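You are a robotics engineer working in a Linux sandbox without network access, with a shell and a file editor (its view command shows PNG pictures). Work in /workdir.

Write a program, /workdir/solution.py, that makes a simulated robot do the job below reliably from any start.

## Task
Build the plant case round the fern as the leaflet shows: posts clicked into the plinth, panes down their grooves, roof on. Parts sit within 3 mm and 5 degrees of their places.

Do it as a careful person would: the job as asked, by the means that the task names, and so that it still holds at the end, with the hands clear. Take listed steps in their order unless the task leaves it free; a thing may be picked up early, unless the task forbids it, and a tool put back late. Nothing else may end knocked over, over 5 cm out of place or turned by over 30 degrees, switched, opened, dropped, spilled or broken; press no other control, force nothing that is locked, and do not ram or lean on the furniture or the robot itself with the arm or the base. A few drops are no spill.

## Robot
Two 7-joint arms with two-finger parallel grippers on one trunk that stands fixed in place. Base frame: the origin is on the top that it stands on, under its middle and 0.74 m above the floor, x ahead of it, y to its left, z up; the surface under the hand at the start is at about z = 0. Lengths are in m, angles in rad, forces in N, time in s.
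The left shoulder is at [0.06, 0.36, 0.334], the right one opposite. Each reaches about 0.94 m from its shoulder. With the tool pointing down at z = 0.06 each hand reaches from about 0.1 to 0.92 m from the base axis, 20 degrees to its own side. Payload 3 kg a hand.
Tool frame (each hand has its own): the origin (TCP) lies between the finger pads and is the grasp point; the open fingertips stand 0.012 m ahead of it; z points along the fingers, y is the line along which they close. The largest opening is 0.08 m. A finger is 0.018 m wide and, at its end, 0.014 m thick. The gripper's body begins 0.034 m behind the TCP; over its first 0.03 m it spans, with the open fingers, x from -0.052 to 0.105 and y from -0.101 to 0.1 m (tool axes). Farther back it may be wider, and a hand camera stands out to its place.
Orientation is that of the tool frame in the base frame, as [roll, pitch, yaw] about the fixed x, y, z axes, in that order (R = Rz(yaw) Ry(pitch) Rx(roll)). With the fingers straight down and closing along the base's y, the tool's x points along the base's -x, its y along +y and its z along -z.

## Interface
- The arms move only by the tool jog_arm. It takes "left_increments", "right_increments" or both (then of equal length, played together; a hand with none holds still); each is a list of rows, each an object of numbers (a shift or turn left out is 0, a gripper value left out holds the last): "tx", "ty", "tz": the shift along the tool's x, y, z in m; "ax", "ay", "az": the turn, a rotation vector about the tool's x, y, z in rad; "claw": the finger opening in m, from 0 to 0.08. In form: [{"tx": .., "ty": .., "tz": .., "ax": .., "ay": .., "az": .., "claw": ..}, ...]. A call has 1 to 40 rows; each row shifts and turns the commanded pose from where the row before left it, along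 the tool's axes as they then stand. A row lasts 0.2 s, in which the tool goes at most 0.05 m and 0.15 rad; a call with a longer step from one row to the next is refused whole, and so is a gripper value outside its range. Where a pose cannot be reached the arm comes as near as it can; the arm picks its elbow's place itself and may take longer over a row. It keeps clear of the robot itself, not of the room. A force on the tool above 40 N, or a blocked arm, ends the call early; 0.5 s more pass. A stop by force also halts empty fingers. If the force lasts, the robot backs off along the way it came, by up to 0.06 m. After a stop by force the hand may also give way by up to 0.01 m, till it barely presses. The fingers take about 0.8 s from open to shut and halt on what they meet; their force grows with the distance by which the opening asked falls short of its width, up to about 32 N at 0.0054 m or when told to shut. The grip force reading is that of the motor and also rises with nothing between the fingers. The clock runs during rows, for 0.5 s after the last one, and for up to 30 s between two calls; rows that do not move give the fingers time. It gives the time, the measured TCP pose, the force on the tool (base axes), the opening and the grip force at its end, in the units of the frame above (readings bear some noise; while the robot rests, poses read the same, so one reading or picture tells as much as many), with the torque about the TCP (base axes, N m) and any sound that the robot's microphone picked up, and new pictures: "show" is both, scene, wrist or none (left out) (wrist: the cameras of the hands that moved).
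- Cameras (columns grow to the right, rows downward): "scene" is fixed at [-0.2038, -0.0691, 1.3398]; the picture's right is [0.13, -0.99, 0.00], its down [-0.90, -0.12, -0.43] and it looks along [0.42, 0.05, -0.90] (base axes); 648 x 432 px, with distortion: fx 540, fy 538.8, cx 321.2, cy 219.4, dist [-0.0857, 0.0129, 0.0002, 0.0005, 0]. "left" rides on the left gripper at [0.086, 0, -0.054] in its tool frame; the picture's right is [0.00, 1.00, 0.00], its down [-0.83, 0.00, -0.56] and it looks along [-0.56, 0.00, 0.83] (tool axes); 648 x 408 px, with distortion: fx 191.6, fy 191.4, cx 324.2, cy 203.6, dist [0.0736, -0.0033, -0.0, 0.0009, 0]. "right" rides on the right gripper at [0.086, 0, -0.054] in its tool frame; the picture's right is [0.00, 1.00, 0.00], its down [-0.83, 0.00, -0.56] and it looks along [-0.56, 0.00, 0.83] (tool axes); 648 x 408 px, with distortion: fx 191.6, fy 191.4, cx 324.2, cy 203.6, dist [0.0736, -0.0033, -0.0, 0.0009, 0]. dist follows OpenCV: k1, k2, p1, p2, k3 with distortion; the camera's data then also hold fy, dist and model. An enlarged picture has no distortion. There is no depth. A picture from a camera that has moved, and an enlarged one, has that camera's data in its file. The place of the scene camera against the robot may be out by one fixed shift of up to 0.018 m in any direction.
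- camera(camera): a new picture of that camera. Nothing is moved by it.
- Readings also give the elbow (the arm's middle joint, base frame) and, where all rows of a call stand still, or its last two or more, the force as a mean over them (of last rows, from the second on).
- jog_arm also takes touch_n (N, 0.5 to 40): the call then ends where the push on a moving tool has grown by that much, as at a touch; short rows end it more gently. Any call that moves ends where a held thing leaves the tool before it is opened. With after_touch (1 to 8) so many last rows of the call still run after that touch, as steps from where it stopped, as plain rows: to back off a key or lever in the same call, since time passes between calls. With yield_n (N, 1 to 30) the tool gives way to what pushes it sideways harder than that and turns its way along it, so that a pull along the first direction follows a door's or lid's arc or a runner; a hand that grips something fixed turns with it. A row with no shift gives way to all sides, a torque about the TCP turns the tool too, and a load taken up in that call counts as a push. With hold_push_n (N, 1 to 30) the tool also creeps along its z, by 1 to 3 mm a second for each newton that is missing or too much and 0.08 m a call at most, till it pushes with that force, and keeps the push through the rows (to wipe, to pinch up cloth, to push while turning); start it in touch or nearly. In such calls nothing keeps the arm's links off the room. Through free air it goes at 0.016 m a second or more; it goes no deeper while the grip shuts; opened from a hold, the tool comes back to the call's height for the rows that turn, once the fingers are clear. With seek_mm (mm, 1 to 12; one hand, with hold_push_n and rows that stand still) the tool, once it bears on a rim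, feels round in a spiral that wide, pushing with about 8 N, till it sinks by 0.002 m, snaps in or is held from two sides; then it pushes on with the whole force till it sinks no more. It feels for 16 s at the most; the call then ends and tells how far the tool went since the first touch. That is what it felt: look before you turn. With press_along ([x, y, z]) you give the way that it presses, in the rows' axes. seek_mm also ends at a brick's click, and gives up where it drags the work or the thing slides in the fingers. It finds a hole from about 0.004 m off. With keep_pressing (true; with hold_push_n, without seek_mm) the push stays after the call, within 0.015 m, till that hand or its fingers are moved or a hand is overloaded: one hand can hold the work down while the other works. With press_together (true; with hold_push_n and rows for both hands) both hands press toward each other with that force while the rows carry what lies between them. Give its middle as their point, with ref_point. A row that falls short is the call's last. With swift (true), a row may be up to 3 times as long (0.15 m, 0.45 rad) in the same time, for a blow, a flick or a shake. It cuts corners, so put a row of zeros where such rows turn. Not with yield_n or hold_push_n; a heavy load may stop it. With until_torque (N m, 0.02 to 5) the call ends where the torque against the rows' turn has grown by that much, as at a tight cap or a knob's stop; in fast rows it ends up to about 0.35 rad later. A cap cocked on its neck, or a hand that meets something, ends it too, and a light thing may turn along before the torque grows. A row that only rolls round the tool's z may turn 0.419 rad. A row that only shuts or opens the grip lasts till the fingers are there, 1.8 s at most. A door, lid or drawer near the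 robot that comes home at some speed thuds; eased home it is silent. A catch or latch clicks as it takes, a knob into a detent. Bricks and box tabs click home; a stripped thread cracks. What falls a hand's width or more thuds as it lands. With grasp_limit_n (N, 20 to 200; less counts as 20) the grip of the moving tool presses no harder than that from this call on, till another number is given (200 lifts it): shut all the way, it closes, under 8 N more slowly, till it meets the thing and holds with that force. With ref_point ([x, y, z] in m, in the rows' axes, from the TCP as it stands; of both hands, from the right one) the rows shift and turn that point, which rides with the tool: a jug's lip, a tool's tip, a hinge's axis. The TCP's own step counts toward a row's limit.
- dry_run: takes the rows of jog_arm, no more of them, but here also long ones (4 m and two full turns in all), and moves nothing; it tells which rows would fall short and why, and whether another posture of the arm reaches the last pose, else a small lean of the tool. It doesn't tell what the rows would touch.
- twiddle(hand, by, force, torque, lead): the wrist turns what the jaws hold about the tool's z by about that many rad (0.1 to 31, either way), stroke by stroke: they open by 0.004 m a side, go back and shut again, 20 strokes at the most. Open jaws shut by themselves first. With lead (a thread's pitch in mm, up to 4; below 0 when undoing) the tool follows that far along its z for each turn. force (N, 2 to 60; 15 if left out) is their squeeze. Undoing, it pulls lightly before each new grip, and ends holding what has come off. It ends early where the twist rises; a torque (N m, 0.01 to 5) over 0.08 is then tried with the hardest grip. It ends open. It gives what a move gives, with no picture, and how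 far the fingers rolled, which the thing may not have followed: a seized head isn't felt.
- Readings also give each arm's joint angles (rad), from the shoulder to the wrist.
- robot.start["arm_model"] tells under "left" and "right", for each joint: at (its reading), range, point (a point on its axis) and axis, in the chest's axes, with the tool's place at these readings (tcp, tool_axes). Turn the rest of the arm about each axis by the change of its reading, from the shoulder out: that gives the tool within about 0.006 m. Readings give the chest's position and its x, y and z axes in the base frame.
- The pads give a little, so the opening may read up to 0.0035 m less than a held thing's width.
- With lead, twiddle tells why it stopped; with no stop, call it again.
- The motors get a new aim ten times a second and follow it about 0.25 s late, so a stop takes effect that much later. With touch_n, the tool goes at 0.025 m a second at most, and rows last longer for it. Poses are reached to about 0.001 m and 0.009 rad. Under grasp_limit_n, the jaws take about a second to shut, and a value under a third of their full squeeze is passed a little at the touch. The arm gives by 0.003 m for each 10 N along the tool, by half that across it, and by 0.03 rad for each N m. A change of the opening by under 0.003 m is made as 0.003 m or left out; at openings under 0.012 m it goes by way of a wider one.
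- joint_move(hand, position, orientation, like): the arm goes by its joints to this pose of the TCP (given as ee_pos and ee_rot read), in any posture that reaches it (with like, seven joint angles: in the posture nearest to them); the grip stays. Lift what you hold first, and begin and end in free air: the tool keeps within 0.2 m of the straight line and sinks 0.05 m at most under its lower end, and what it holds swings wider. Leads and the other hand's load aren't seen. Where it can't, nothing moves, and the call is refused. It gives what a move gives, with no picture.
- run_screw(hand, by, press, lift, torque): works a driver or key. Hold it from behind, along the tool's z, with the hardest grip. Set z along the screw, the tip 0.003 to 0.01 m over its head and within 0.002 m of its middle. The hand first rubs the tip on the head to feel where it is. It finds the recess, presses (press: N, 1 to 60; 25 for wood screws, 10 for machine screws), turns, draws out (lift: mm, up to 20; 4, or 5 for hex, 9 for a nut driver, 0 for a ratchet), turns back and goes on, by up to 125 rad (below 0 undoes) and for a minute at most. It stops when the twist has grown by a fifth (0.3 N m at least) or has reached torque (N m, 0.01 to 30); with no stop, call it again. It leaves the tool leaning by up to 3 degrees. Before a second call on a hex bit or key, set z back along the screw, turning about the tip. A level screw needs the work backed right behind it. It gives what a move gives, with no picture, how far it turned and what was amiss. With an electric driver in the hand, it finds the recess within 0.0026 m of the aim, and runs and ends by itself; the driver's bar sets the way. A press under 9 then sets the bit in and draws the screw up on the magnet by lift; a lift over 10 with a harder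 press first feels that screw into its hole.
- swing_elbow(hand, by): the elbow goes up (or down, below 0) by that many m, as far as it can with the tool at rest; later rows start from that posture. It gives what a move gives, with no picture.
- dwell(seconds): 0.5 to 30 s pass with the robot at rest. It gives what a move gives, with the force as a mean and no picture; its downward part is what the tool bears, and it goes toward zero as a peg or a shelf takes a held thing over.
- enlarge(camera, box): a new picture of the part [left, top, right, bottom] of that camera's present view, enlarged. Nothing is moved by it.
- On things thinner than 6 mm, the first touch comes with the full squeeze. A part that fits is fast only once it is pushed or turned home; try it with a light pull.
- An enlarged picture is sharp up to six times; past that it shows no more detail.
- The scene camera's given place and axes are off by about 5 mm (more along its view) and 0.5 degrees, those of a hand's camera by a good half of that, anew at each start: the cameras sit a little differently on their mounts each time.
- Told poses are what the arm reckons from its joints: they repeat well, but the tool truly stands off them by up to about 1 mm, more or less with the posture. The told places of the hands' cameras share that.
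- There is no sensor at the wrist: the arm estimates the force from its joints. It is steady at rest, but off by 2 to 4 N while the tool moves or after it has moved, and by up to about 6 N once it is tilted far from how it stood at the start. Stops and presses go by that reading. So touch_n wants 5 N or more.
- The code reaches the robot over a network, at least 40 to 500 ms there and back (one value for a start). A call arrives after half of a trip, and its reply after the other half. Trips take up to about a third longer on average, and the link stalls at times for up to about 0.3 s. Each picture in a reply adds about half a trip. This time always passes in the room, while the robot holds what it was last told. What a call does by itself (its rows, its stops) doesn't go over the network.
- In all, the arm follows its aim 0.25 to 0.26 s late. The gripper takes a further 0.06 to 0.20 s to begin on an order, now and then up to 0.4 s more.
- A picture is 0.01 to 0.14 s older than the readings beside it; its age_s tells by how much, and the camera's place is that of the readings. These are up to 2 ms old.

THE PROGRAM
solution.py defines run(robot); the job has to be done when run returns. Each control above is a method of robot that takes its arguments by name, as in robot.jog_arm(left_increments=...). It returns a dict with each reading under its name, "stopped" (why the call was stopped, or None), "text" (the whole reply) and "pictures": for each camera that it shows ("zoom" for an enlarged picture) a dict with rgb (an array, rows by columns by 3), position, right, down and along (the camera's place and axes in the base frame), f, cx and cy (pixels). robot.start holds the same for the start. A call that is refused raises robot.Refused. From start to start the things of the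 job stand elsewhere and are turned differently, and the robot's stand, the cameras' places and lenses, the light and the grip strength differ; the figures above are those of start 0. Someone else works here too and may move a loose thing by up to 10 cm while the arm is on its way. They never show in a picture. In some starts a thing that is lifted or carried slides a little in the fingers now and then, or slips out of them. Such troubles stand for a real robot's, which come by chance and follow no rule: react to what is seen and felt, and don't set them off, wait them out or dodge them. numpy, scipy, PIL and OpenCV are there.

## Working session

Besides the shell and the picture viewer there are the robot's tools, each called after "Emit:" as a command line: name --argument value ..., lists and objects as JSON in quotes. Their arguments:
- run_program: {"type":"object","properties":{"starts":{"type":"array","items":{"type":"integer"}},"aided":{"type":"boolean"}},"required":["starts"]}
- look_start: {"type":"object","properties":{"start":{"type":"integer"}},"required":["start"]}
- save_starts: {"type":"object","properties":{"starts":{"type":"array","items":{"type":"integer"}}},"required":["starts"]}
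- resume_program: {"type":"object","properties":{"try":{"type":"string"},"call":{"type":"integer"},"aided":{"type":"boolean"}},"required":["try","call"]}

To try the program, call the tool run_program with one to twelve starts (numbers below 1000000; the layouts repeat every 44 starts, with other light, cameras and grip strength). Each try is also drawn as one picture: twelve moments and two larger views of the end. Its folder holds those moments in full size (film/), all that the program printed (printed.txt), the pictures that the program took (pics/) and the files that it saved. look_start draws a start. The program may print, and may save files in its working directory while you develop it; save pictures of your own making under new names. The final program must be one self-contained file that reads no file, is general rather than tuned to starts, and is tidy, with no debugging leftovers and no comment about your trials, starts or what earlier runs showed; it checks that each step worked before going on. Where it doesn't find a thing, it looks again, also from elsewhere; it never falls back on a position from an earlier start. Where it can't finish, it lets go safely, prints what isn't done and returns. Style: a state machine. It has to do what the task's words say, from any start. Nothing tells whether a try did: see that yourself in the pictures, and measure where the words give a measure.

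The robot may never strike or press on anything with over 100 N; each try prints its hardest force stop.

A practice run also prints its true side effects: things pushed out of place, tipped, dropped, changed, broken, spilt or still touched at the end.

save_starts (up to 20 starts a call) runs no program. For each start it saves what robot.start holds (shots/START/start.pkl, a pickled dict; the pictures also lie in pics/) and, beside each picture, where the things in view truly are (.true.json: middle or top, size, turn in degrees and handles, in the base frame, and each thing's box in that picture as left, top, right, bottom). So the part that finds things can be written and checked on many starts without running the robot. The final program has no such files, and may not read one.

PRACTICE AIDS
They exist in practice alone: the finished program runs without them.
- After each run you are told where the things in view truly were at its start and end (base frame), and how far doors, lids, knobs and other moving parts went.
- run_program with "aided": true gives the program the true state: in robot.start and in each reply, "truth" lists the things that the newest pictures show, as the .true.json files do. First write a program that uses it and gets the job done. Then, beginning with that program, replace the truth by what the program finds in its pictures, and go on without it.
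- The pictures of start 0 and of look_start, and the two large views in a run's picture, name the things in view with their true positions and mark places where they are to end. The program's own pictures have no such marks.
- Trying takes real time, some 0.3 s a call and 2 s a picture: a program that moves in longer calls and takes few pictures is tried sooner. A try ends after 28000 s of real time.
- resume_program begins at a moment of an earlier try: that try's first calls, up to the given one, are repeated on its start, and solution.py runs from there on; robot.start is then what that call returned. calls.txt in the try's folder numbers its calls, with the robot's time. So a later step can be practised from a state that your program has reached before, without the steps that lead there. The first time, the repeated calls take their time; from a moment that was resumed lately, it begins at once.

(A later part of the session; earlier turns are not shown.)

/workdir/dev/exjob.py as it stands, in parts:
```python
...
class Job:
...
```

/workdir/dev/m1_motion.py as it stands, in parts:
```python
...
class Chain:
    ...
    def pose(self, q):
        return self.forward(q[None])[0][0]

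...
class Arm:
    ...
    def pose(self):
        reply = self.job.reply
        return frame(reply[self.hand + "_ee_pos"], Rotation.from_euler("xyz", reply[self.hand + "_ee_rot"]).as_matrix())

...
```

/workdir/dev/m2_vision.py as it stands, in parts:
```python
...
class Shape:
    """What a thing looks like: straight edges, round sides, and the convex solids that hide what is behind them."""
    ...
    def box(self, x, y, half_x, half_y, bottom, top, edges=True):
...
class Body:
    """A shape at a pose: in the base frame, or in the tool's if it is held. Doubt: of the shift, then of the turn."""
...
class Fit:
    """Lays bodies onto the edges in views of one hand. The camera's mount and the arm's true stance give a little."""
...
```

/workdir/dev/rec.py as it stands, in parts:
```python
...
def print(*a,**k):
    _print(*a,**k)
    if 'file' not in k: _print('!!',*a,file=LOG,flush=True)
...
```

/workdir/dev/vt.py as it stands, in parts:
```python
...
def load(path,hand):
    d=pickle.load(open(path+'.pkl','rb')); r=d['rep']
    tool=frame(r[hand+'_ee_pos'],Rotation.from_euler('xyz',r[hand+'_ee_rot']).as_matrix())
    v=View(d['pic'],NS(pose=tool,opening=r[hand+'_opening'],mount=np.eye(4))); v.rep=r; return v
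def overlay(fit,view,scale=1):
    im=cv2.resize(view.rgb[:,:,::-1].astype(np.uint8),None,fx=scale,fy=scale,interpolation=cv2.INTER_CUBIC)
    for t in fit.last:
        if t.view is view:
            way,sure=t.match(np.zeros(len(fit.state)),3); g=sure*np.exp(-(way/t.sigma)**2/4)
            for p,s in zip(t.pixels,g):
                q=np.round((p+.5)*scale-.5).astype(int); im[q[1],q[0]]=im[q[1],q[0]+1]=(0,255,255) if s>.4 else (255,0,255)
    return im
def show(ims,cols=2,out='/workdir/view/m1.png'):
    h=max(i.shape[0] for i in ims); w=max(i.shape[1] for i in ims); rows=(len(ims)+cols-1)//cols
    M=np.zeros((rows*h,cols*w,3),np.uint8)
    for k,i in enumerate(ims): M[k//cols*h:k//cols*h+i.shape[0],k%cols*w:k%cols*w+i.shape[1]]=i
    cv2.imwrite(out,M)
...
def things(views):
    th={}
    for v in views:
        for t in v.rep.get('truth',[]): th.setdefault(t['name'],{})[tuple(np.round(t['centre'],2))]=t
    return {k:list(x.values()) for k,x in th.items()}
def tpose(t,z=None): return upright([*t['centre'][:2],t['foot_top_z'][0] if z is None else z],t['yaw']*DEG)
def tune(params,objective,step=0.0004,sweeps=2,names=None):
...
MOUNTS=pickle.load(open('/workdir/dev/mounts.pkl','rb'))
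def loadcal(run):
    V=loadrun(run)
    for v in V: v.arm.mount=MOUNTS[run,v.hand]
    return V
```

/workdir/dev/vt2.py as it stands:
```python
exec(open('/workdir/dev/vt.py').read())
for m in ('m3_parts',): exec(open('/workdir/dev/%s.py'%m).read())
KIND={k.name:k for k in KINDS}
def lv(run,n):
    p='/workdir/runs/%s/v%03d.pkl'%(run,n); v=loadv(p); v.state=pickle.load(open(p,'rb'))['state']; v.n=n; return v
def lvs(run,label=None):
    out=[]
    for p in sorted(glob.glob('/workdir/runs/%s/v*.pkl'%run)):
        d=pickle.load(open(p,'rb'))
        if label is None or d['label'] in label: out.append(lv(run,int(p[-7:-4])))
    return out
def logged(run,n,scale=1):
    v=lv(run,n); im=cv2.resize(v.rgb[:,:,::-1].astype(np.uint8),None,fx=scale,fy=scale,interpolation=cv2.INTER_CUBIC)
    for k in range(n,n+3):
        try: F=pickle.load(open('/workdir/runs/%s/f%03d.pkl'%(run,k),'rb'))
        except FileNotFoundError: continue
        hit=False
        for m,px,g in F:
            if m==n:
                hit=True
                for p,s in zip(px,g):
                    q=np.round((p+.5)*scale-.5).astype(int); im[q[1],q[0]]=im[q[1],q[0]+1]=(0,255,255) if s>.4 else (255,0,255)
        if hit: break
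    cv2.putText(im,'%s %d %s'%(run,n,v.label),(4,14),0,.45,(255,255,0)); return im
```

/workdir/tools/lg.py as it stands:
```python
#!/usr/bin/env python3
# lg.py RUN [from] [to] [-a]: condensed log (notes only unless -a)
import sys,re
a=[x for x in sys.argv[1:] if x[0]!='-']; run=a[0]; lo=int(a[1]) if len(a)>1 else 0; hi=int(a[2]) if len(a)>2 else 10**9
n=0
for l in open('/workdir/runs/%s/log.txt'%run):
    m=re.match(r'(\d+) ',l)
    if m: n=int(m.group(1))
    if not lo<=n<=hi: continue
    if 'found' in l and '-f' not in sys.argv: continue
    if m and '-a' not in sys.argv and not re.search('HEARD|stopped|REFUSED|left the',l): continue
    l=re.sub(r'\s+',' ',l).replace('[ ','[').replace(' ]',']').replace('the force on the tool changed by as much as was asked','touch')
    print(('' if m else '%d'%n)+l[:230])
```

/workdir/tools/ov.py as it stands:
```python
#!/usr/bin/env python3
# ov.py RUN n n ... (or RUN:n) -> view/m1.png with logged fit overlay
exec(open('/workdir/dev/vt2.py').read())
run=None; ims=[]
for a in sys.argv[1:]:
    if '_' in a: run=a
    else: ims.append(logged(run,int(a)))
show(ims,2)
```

```bash
cd /workdir && tools/lg.py 017_start1 32 48 -a | cut -c1-220; tools/lg.py 017_start41 32 45 -a | cut -c1-220; grep -h REFUSED runs/017_*/log.txt | cut -c1-250
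```

```text
32 approach joi left t 71.5 [0.29, -0.16, 0.4712] [-2.906, 0.068, 3.126] F [2.1, -1.1, -1.6] o 0.08 {'e': '0.5 -0.3 -0.8'} 
33 approach joi left t 74.6 [0.1809, -0.2146, 0.0751] [-3.14, -0.663, 2.88] F [2.0, -1.0, 0.8] o 0.08 {'e': '-0.2 0.1 -0.2'} 
34 approach jog left t 75.6 [0.1809, -0.2146, 0.0751] [-3.14, -0.663, 2.88] F [1.9, -0.9, 0.7] o 0.0739 {'e': '-0.2 0.1 -0.2'} 
35 sight enlarge {'camera': 'left', 'box': [165, 108, 473, 302]} 
35 # sight <fern [188.5 -213.6 25.8] rot [0. -87.79 -12.93] sup 0.74/0> 
35 truth potted button fern [0.14, -0.202, 0.027] yaw -103.0 tilt 90 mine-true [-0.6 -0.3 0.7] yaw -12.9 tilt 87.8 
36 sight jog left t 76.9 [0.1851, -0.2126, 0.0737] [3.14, -0.701, 2.918] F [0.0, -2.0, 0.8] o 0.0739 {'touch_n': 10, 'e': '-0.3 0.2 0.5'} 
37 take jog left t 79.6 [0.1557, -0.206, 0.0376] [3.14, -0.701, 2.918] F [0.6, -0.7, -0.6] o 0.0739 {'touch_n': 8, 'e': '8.1 -1.8 10.2'} 
37!! take: the hand met something at the fern 
38 recover jog left t 80.4 [0.1558, -0.2059, 0.0376] [3.14, -0.701, 2.918] F [0.5, -0.7, -0.6] o 0.0739 {'e': '0.1 0.1 0.0'} 
39 recover jog left t 82.0 [0.1556, -0.2054, 0.1377] [3.14, -0.701, 2.918] F [0.5, -0.5, 0.0] o 0.0739 {'e': '-0.1 0.6 0.1'} 
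40 survey joi left t 84.2 [0.3858, 0.0035, 0.3262] [-3.042, -0.354, 3.091] F [-0.3, -0.7, -0.2] o 0.0739 {'e': '0.1 0.0 0.2'} 
41 survey joi left t 86.0 [0.3282, 0.3238, 0.3311] [-3.138, -0.382, 3.138] F [0.5, -1.0, -0.1] o 0.0739 {'e': '0.2 -0.0 0.5'} 
42 survey camera {'camera': 'left'} 
43 survey joi left t 88.7 [0.4377, 0.2633, 0.3616] [-3.138, -0.663, 3.14] F [-0.5, -2.1, -0.4] o 0.0739 {'e': '0.2 -0.3 -1.3'} 
44 survey camera {'camera': 'left'} 
45 survey joi left t 90.4 [0.3372, 0.0509, 0.3492] [3.14, -0.262, -3.14] F [0.2, -0.9, -0.7] o 0.0739 {'e': '0.3 0.2 -0.7'} 
46 survey camera {'camera': 'left'} 
47 survey joi left t 93.2 [0.3929, 0.3597, 0.7919] [-3.138, 0.635, -3.138] F [1.7, -1.9, -2.2] o 0.0739 {'e': '0.7 -0.5 -0.7'} 
48 survey joi right t 95.2 [0.3684, -0.3153, 0.3428] [-3.142, -0.384, -3.138] F [-1.4, -0.1, 1.9] o 0.08 {'e': '-0.5 -0.1 -0.2'} 
32 approach joi left t 59.9 [0.5495, 0.1176, 0.4954] [-2.858, 0.148, -2.7] F [2.5, -1.9, 0.5] o 0.0799 {'e': '0.2 -0.7 -0.5'} 
33 approach joi left t 62.5 [0.3937, 0.359, 0.7925] [3.138, 0.644, 3.138] F [0.3, -0.4, -0.4] o 0.0799 {'e': '1.2 -0.9 -0.1'} 
34 approach joi right t 64.0 [0.5043, -0.2724, 0.4906] [-2.824, -0.011, -2.859] F [0.1, -0.4, -0.6] o 0.0799 {'e': '0.5 -0.1 0.2'} 
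35 approach joi right t 65.4 [0.4149, -0.2335, 0.2192] [-2.675, -0.649, -2.505] F [1.5, 1.3, -0.3] o 0.0799 {'e': '-0.9 -0.3 -0.2'} 
36 approach joi right t 66.9 [0.2303, -0.2791, 0.0713] [-3.141, -1.133, -1.569] F [1.8, 1.7, -1.6] o 0.0799 {'e': '-0.7 -0.5 -0.1'} 
37 approach jog right t 67.9 [0.2305, -0.279, 0.0713] [-3.14, -1.133, -1.571] F [1.7, 1.5, -1.8] o 0.0741 {'e': '-0.5 -0.4 -0.1'} 
38 sight enlarge {'camera': 'right', 'box': [185, 103, 464, 278]} 
38 # sight <fern [224.4 -339.1 8.4] rot [0.11 0.08 90.] sup 0.54/0> 
38 truth potted button fern [0.224, -0.339, 0.06] yaw 113.0 tilt 0 mine-true [0.5 -0. -1.1] yaw 90.0 tilt 0.1 
39 sight jog right t 69.2 [0.2248, -0.2851, 0.0753] [-3.14, -1.131, -1.571] F [2.8, 1.8, -2.3] o 0.0741 {'touch_n': 10, 'e': '0.3 -0.5 -0.4'} 
40 sight enlarge {'camera': 'right', 'box': [187, 102, 467, 278]} 
40 # sight <fern [224.5 -339. 8.4] rot [0.13 -0.02 90.] sup 0.53/0> 
40 truth potted button fern [0.224, -0.339, 0.06] yaw 113.0 tilt 0 mine-true [0.6 -0.1 -1.1] yaw 90.0 tilt 0.1 
41 sight jog right t 70.2 [0.2247, -0.2849, 0.0752] [-3.14, -1.133, -1.571] F [3.0, 1.8, -2.1] o 0.0741 {'touch_n': 10, 'e': '0.0 -0.2 -0.6'} 
42 take jog right t 72.0 [0.2244, -0.3101, 0.0635] [3.142, -1.133, -1.571] F [1.2, 1.7, -1.4] o 0.0741 {'touch_n': 8, 'e': '-0.2 29.0 13.1'} 
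42!! take: the hand met something at the fern 
43 recover jog right t 72.8 [0.2244, -0.3098, 0.0637] [-3.14, -1.133, -1.571] F [1.3, 1.6, -1.5] o 0.0741 {'e': '0.0 0.3 0.2'} 
44 recover jog right t 74.4 [0.2242, -0.3096, 0.1639] [-3.141, -1.129, -1.569] F [1.4, 0.5, -3.8] o 0.0741 {'e': '-0.2 0.5 0.4'} 
45 survey joi right t 75.8 [0.3627, -0.2225, 0.2969] [-2.777, -0.562, -2.33] F [-0.3, 0.9, -2.1] o 0.0741 {'e': '0.8 -0.2 1.1'} 
```

```bash
cd /workdir && tools/lg.py 017_start37 | grep -n "plan long" | head -2; tools/lg.py 017_start37 145 215 | grep -v "truth slate" | cut -c1-210
```

```text
83:154 # plan long pane right 2.6377 [0. 0. 123.] rot [180. 0. 180.] 
97:177 # plan long pane right 2.5566 [0. 0. 123.] rot [180. 0. 180.] 
147 # both <case [395.6 17.4 0.4] rot [-0.22 0.06 11.82] sup 0.64/49> <post held [-95.4 -0.4 96.8] rot [179.98 44.59 -179.95] sup 0.63/44> 
147 truth corner post [0.33, -0.056, 0.104] yaw -78.0 tilt 0 mine-true [-0.7 -0.7 -0.4] yaw 11.9 tilt 0.2 
149 lower jog left t 219.8 [0.3293, -0.0573, 0.1444] [-3.14, -0.775, -2.934] F [-0.8, -0.9, 4.4] o 0.018 {'touch_n': 6, 'e': '0.3 -0.1 5.5'} stopped in row 7 (left hand): touch 
149 # lowered 0.0008 
150 click jog left t 221.3 [0.3297, -0.057, 0.1432] [-3.14, -0.773, -2.934] F [2.0, -0.3, -1.0] o 0.018 {'touch_n': 18, 'e': '0.7 0.2 14.8'} stopped in row 5 (left hand): touch HEARD snap 
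154 # check <case [395.4 17.8 -0.1] rot [-0.23 0. 11.81] sup 0.63/53> <post [330.4 -57.3 7.5] rot [-0.17 -0.4 11.8] sup 0.63/50> [1. -0.3 0.4] rot [0.06 -0.41 -0.01] 
154 truth corner post [0.331, -0.057, 0.082] yaw -78.0 tilt 0 mine-true [-1.2 -0.2 0.5] yaw 11.8 tilt 0.4 
154 # plan long pane right 2.6377 [0. 0. 123.] rot [180. 0. 180.] 
159 # sight <long pane [485.2 -326.9 8.1] rot [0.49 0.17 89.84] sup 0.55/0> 
159 truth long pane [0.489, -0.325, 0.075] yaw -90.0 tilt 1 mine-true [-3.2 -1.7 -1.4] yaw 89.8 tilt 0.5 
167 # both <case [396.3 16.6 0.3] rot [-0.14 -0.1 11.7] sup 0.45/105> <long pane held [-2.9 -0.1 123.3] rot [179.38 0.11 179.94] sup 0.46/31> 
167 truth long pane [0.381, 0.077, 0.254] yaw 12.0 tilt 1 mine-true [-1. -1.2 -2.] yaw -168.1 tilt 0.7 
171 # both <case [396.5 16.5 0.4] rot [-0.17 -0.16 11.72] sup 0.46/114> <long pane held [-3.3 0.3 124.8] rot [179.47 0.03 179.83] sup 0.51/31> 
171 truth long pane [0.384, 0.077, 0.23] yaw 12.0 tilt 0 mine-true [-0.9 -2. -3.] yaw -168.1 tilt 0.4 
173 # lowered -0.0035 
177 # check <case [396.4 16.6 0.3] rot [-0.14 -0.1 11.7] sup 0.51/166> <long pane [382.3 75.2 19.2] rot [-0.13 -0.14 -168.56] sup 0.44/35> [1.8 -0.2 -3.] rot [-0.27 -0.24 -0.25] 
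177 truth long pane [0.385, 0.077, 0.088] yaw 12.0 tilt 0 mine-true [-2.5 -1.9 -3.3] yaw -168.6 tilt 0.2 
177!! the long pane does not sit well and is taken again 
177 # plan long pane right 2.5566 [0. 0. 123.] rot [180. 0. 180.] 
180 # sight <long pane [375. 75.3 19.7] rot [0.19 -0.16 -170.61] sup 0.34/35> 
180 truth long pane [0.385, 0.077, 0.088] yaw 12.0 tilt 0 mine-true [-9.8 -1.4 -2.8] yaw -170.6 tilt 0.3 
182 # sight <long pane [367.5 74.3 20.1] rot [0. -0.26 -170.74] sup 0.36/35> 
182 truth long pane [0.385, 0.077, 0.088] yaw 12.0 tilt 0 mine-true [-17.2 -2.6 -2.4] yaw -170.7 tilt 0.3 
184 # sight <long pane [367.6 76. 20.] rot [-0.96 -0.28 -171.46] sup 0.37/35> 
184 truth long pane [0.385, 0.077, 0.088] yaw 12.0 tilt 0 mine-true [-16.9 -2. -2.5] yaw -171.5 tilt 1.0 
192 # both <case [392.3 21.7 0.7] rot [-0.1 -0.15 8.68] sup 0.39/109> <long pane held [-14.4 0.1 121.2] rot [179.8 5.56 -179.59] sup 0.33/23> 
192 truth long pane [0.4, 0.078, 0.251] yaw 12.0 tilt 1 mine-true [-23.6 -5. 3.5] yaw -168.7 tilt 5.4 
196 # both <case [392. 21.4 0.4] rot [-0.12 -0.09 8.71] sup 0.35/99> <long pane held [-14.7 1.5 121.1] rot [-179.43 5.72 179.66] sup 0.39/27> 
196 truth long pane [0.408, 0.085, 0.228] yaw 9.0 tilt 5 mine-true [-24.9 -4.1 0.6] yaw -170.6 tilt 0.8 
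199 lower jog right t 282.5 [0.3848, 0.0824, 0.2754] [-3.137, -0.101, 0.148] F [-1.4, -1.4, 1.9] o 0.008 {'touch_n': 6, 'e': '-0.3 0.3 135.9'} stopped in row 4 (right hand): touch 
199 # lowered 0.1312 
202 # both <case [391.7 21.4 0.2] rot [-0.11 -0.08 8.7] sup 0.35/100> <long pane held [-17.5 1.4 121.] rot [-179.5 7.16 179.52] sup 0.38/28> 
202 truth long pane [0.407, 0.086, 0.234] yaw 9.0 tilt 5 mine-true [-25.6 -4.9 0.7] yaw -171.0 tilt 1.4 
206 # both <case [391.8 21.7 0.5] rot [-0.03 -0.05 8.71] sup 0.34/97> <long pane held [-21.4 1.4 120.6] rot [-179.52 9.17 179.49] sup 0.32/31> 
206 truth long pane [0.408, 0.085, 0.229] yaw 8.0 tilt 7 mine-true [-26.9 -4.7 -0.2] yaw -171.5 tilt 1.9 
210 # both <case [391.7 21.8 0.7] rot [-0.02 -0.06 8.72] sup 0.35/94> <long pane held [-22.4 1.5 120.5] rot [-179.47 9.46 179.53] sup 0.31/32> 
210 truth long pane [0.409, 0.086, 0.23] yaw 8.0 tilt 9 mine-true [-27.1 -5.1 -1.2] yaw -171.1 tilt 0.4 
213 lower jog right t 292.6 [0.384, 0.0824, 0.2712] [-3.135, -0.169, 0.147] F [-1.5, -1.2, 1.0] o 0.008 {'touch_n': 6, 'e': '-0.2 0.4 131.2'} stopped in row 6 (right hand): touch 
213 # lowered 0.1260 
```

```bash
cd /workdir && tools/ov.py 017_start37 159 170 171 177
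```

```text
(no output)
```

View /workdir/view/m1.png

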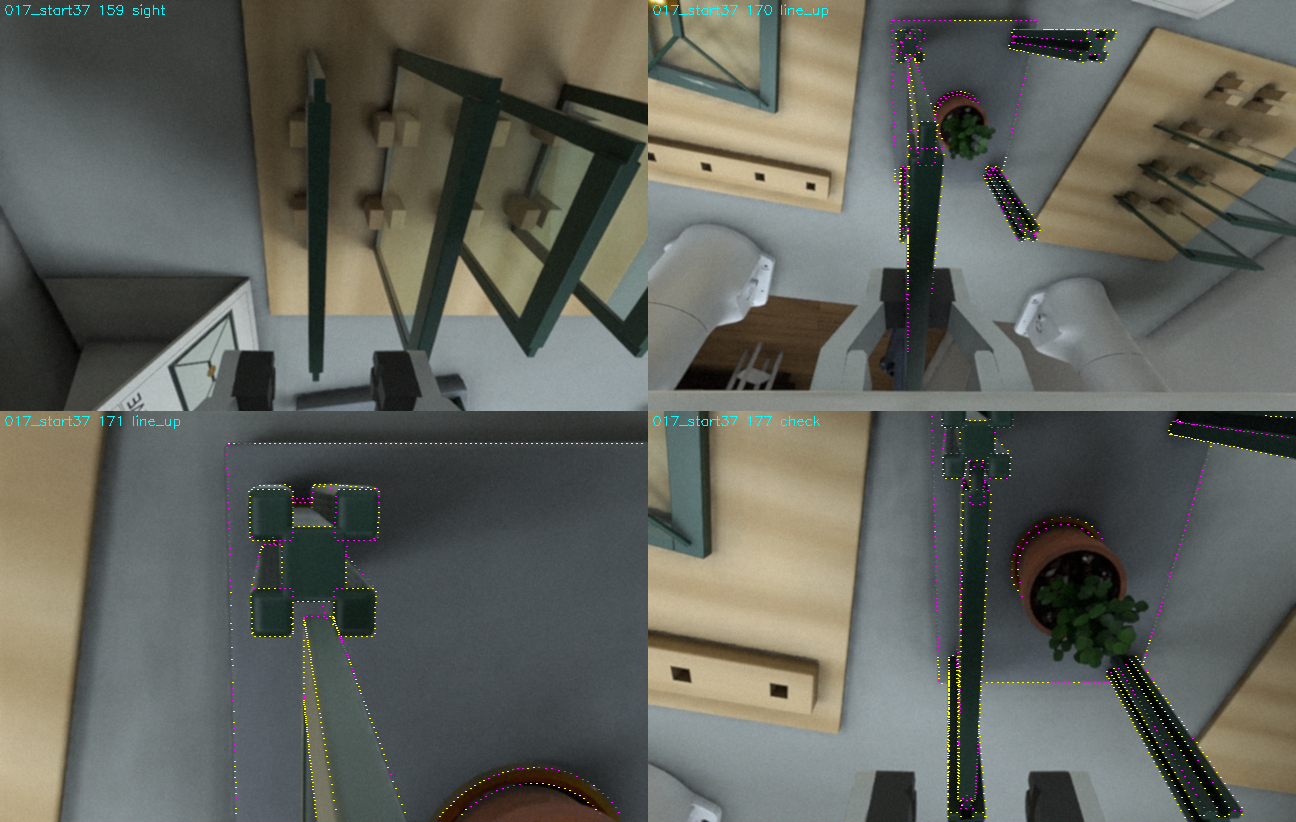

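```bash
cd /workdir && cat > dev/t_pane.py <<'EOF'
exec(open('/workdir/dev/vt2.py').read())
P=dict(end=0.0,fw=.011,ft=.002,ftop=.131,rb=.006,rt=.004,rtop=.131,rh=.012,bot=0.0)
def pshape(p,half):
    s=Shape(); h=half-p['end']; s.box(0,0,half-p['rb'],p['rt'],p['rtop']-p['rh'],p['rtop'])
    for side in(-1,1): s.box(side*(h-p['fw']/2),0,p['fw']/2,p['ft'],p['bot'],p['ftop'])
    return s
sets=[]
def add(V):
    T=[t for n in('long pane','short pane') for t in things(V).get(n,[]) if t['foot_top_z'][0]<.012]
    sets.append((V,[(.0745 if t['name'][0]=='l' else .0545,tpose(t,.009)) for t in T]))
add([lv('017_start37',159)])
for run in ('014_start5','014_start26','014_start41'): add([v for v in loadcal(run) if v.hand=='right' and v.label=='close'])
def L(nm,h):
    v=load('runs/012_start37/'+nm,h); v.arm.mount=MOUNTS['013_start37',h]; return v
add([L('pane1_az','right'),L('pane1_b','right')])
def run(p,verbose=False):
    tot=0; ims=[]
    for k,(V,B) in enumerate(sets):
        bs=[Body(pshape(p,h),pose.copy(),np.array([.0006,.0006,.0001,.008,.008,.004])) for h,pose in B]; f=Fit(V,bs).run(); tot+=sum(b.support*b.seen for b in bs)
        if verbose:
            print([(np.round((b.pose[:3,3]-q[:3,3])*1000,1).tolist(),round(b.support,2)) for b,(h,q) in zip(bs,B)])
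            if k==0: ims.append(overlay(f,V[0],3)[90:700,850:1900])
            if k==4: ims.append(overlay(f,V[1],4)[0:610,900:1950])
    if verbose: show(ims,1)
    return tot
if __name__=='__main__':
    tune(P,run,step=0.0007,sweeps=2,names=['fw','end','rb','rh','rtop','ftop'])
    tune(P,run,step=0.0002,sweeps=1,names=['ft','rt'])
    run(P,True)
EOF
time OMP_NUM_THREADS=1 python3 dev/t_pane.py
```

```text
fw 9.60 (215.3 211.1 210.2) | end -0.40 (227.4 226.7 218.1) | rb 7.40 (224.0 227.0 229.0) | rh 12.64 (217.3 229.0 232.4) | rtop 130.29 (234.7 232.7 226.8) | ftop 130.46 (235.6 234.7 230.3) | 
fw 8.20 (249.1 236.7 221.1) | end 0.33 (229.1 251.4 259.4) | rb 7.33 (257.1 259.1 256.2) | rh 12.56 (252.4 257.2 249.9) | rtop 130.14 (257.1 259.0 254.3) | ftop 130.42 (256.1 259.1 255.3) | 
ft 1.69 (266.4 259.1 244.9) | rt 3.88 (271.5 270.3 255.5) | 
[([-1.4, -1.3, 0.3], np.float64(0.61)), ([-0.4, -1.0, 0.4], np.float64(0.53)), ([0.2, -1.2, 0.4], np.float64(0.58)), ([-0.2, -1.1, 0.4], np.float64(0.54))]
[([0.9, 0.4, -0.2], np.float64(0.71)), ([1.5, 0.3, -0.2], np.float64(0.53)), ([2.9, -0.1, -0.3], np.float64(0.51)), ([2.6, 0.1, -0.3], np.float64(0.53))]
[([-0.2, -1.4, -0.5], np.float64(0.62)), ([-0.2, -1.0, -0.5], np.float64(0.56)), ([0.8, -0.6, -0.5], np.float64(0.5)), ([-0.0, -1.0, -0.5], np.float64(0.5))]
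[([1.0, 0.5, 0.1], np.float64(0.6)), ([1.0, 0.5, 0.1], np.float64(0.53)), ([2.0, 0.2, 0.0], np.float64(0.5)), ([2.0, 0.2, 0.0], np.float64(0.53))]
[([0.4, -1.2, -0.1], np.float64(0.56)), ([0.2, -0.5, -0.1], np.float64(0.55)), ([0.3, -0.6, -0.0], np.float64(0.6)), ([0.3, -0.6, -0.0], np.float64(0.51))]
real	1m30.808s
user	1m30.315s
sys	0m2.027s
```

```bash
cd /workdir && cp solution.py /tmp/keep.py && cat dev/m0_head.py dev/m1_motion.py dev/exjob.py > solution.py && cat >> solution.py <<'EOF'
def run(robot):
    j=Job(robot); L=j.arms['left']; R=j.arms['right']
    j.reply=robot.dwell(seconds=0.5)
    A=L if L.pose[2,3]<0.2 else R
    rows=[{'tz':0.01}]*6
    print(robot.dry_run(**{A.hand+'_increments':rows})['text'][:900])
    r=robot.jog_arm(**{A.hand+'_increments':rows}); print({k:v for k,v in r.items() if k not in('pictures','text') and (A.hand in k or not k.startswith(('left','right','chest')))})
EOF
```

```text
(no output)
```

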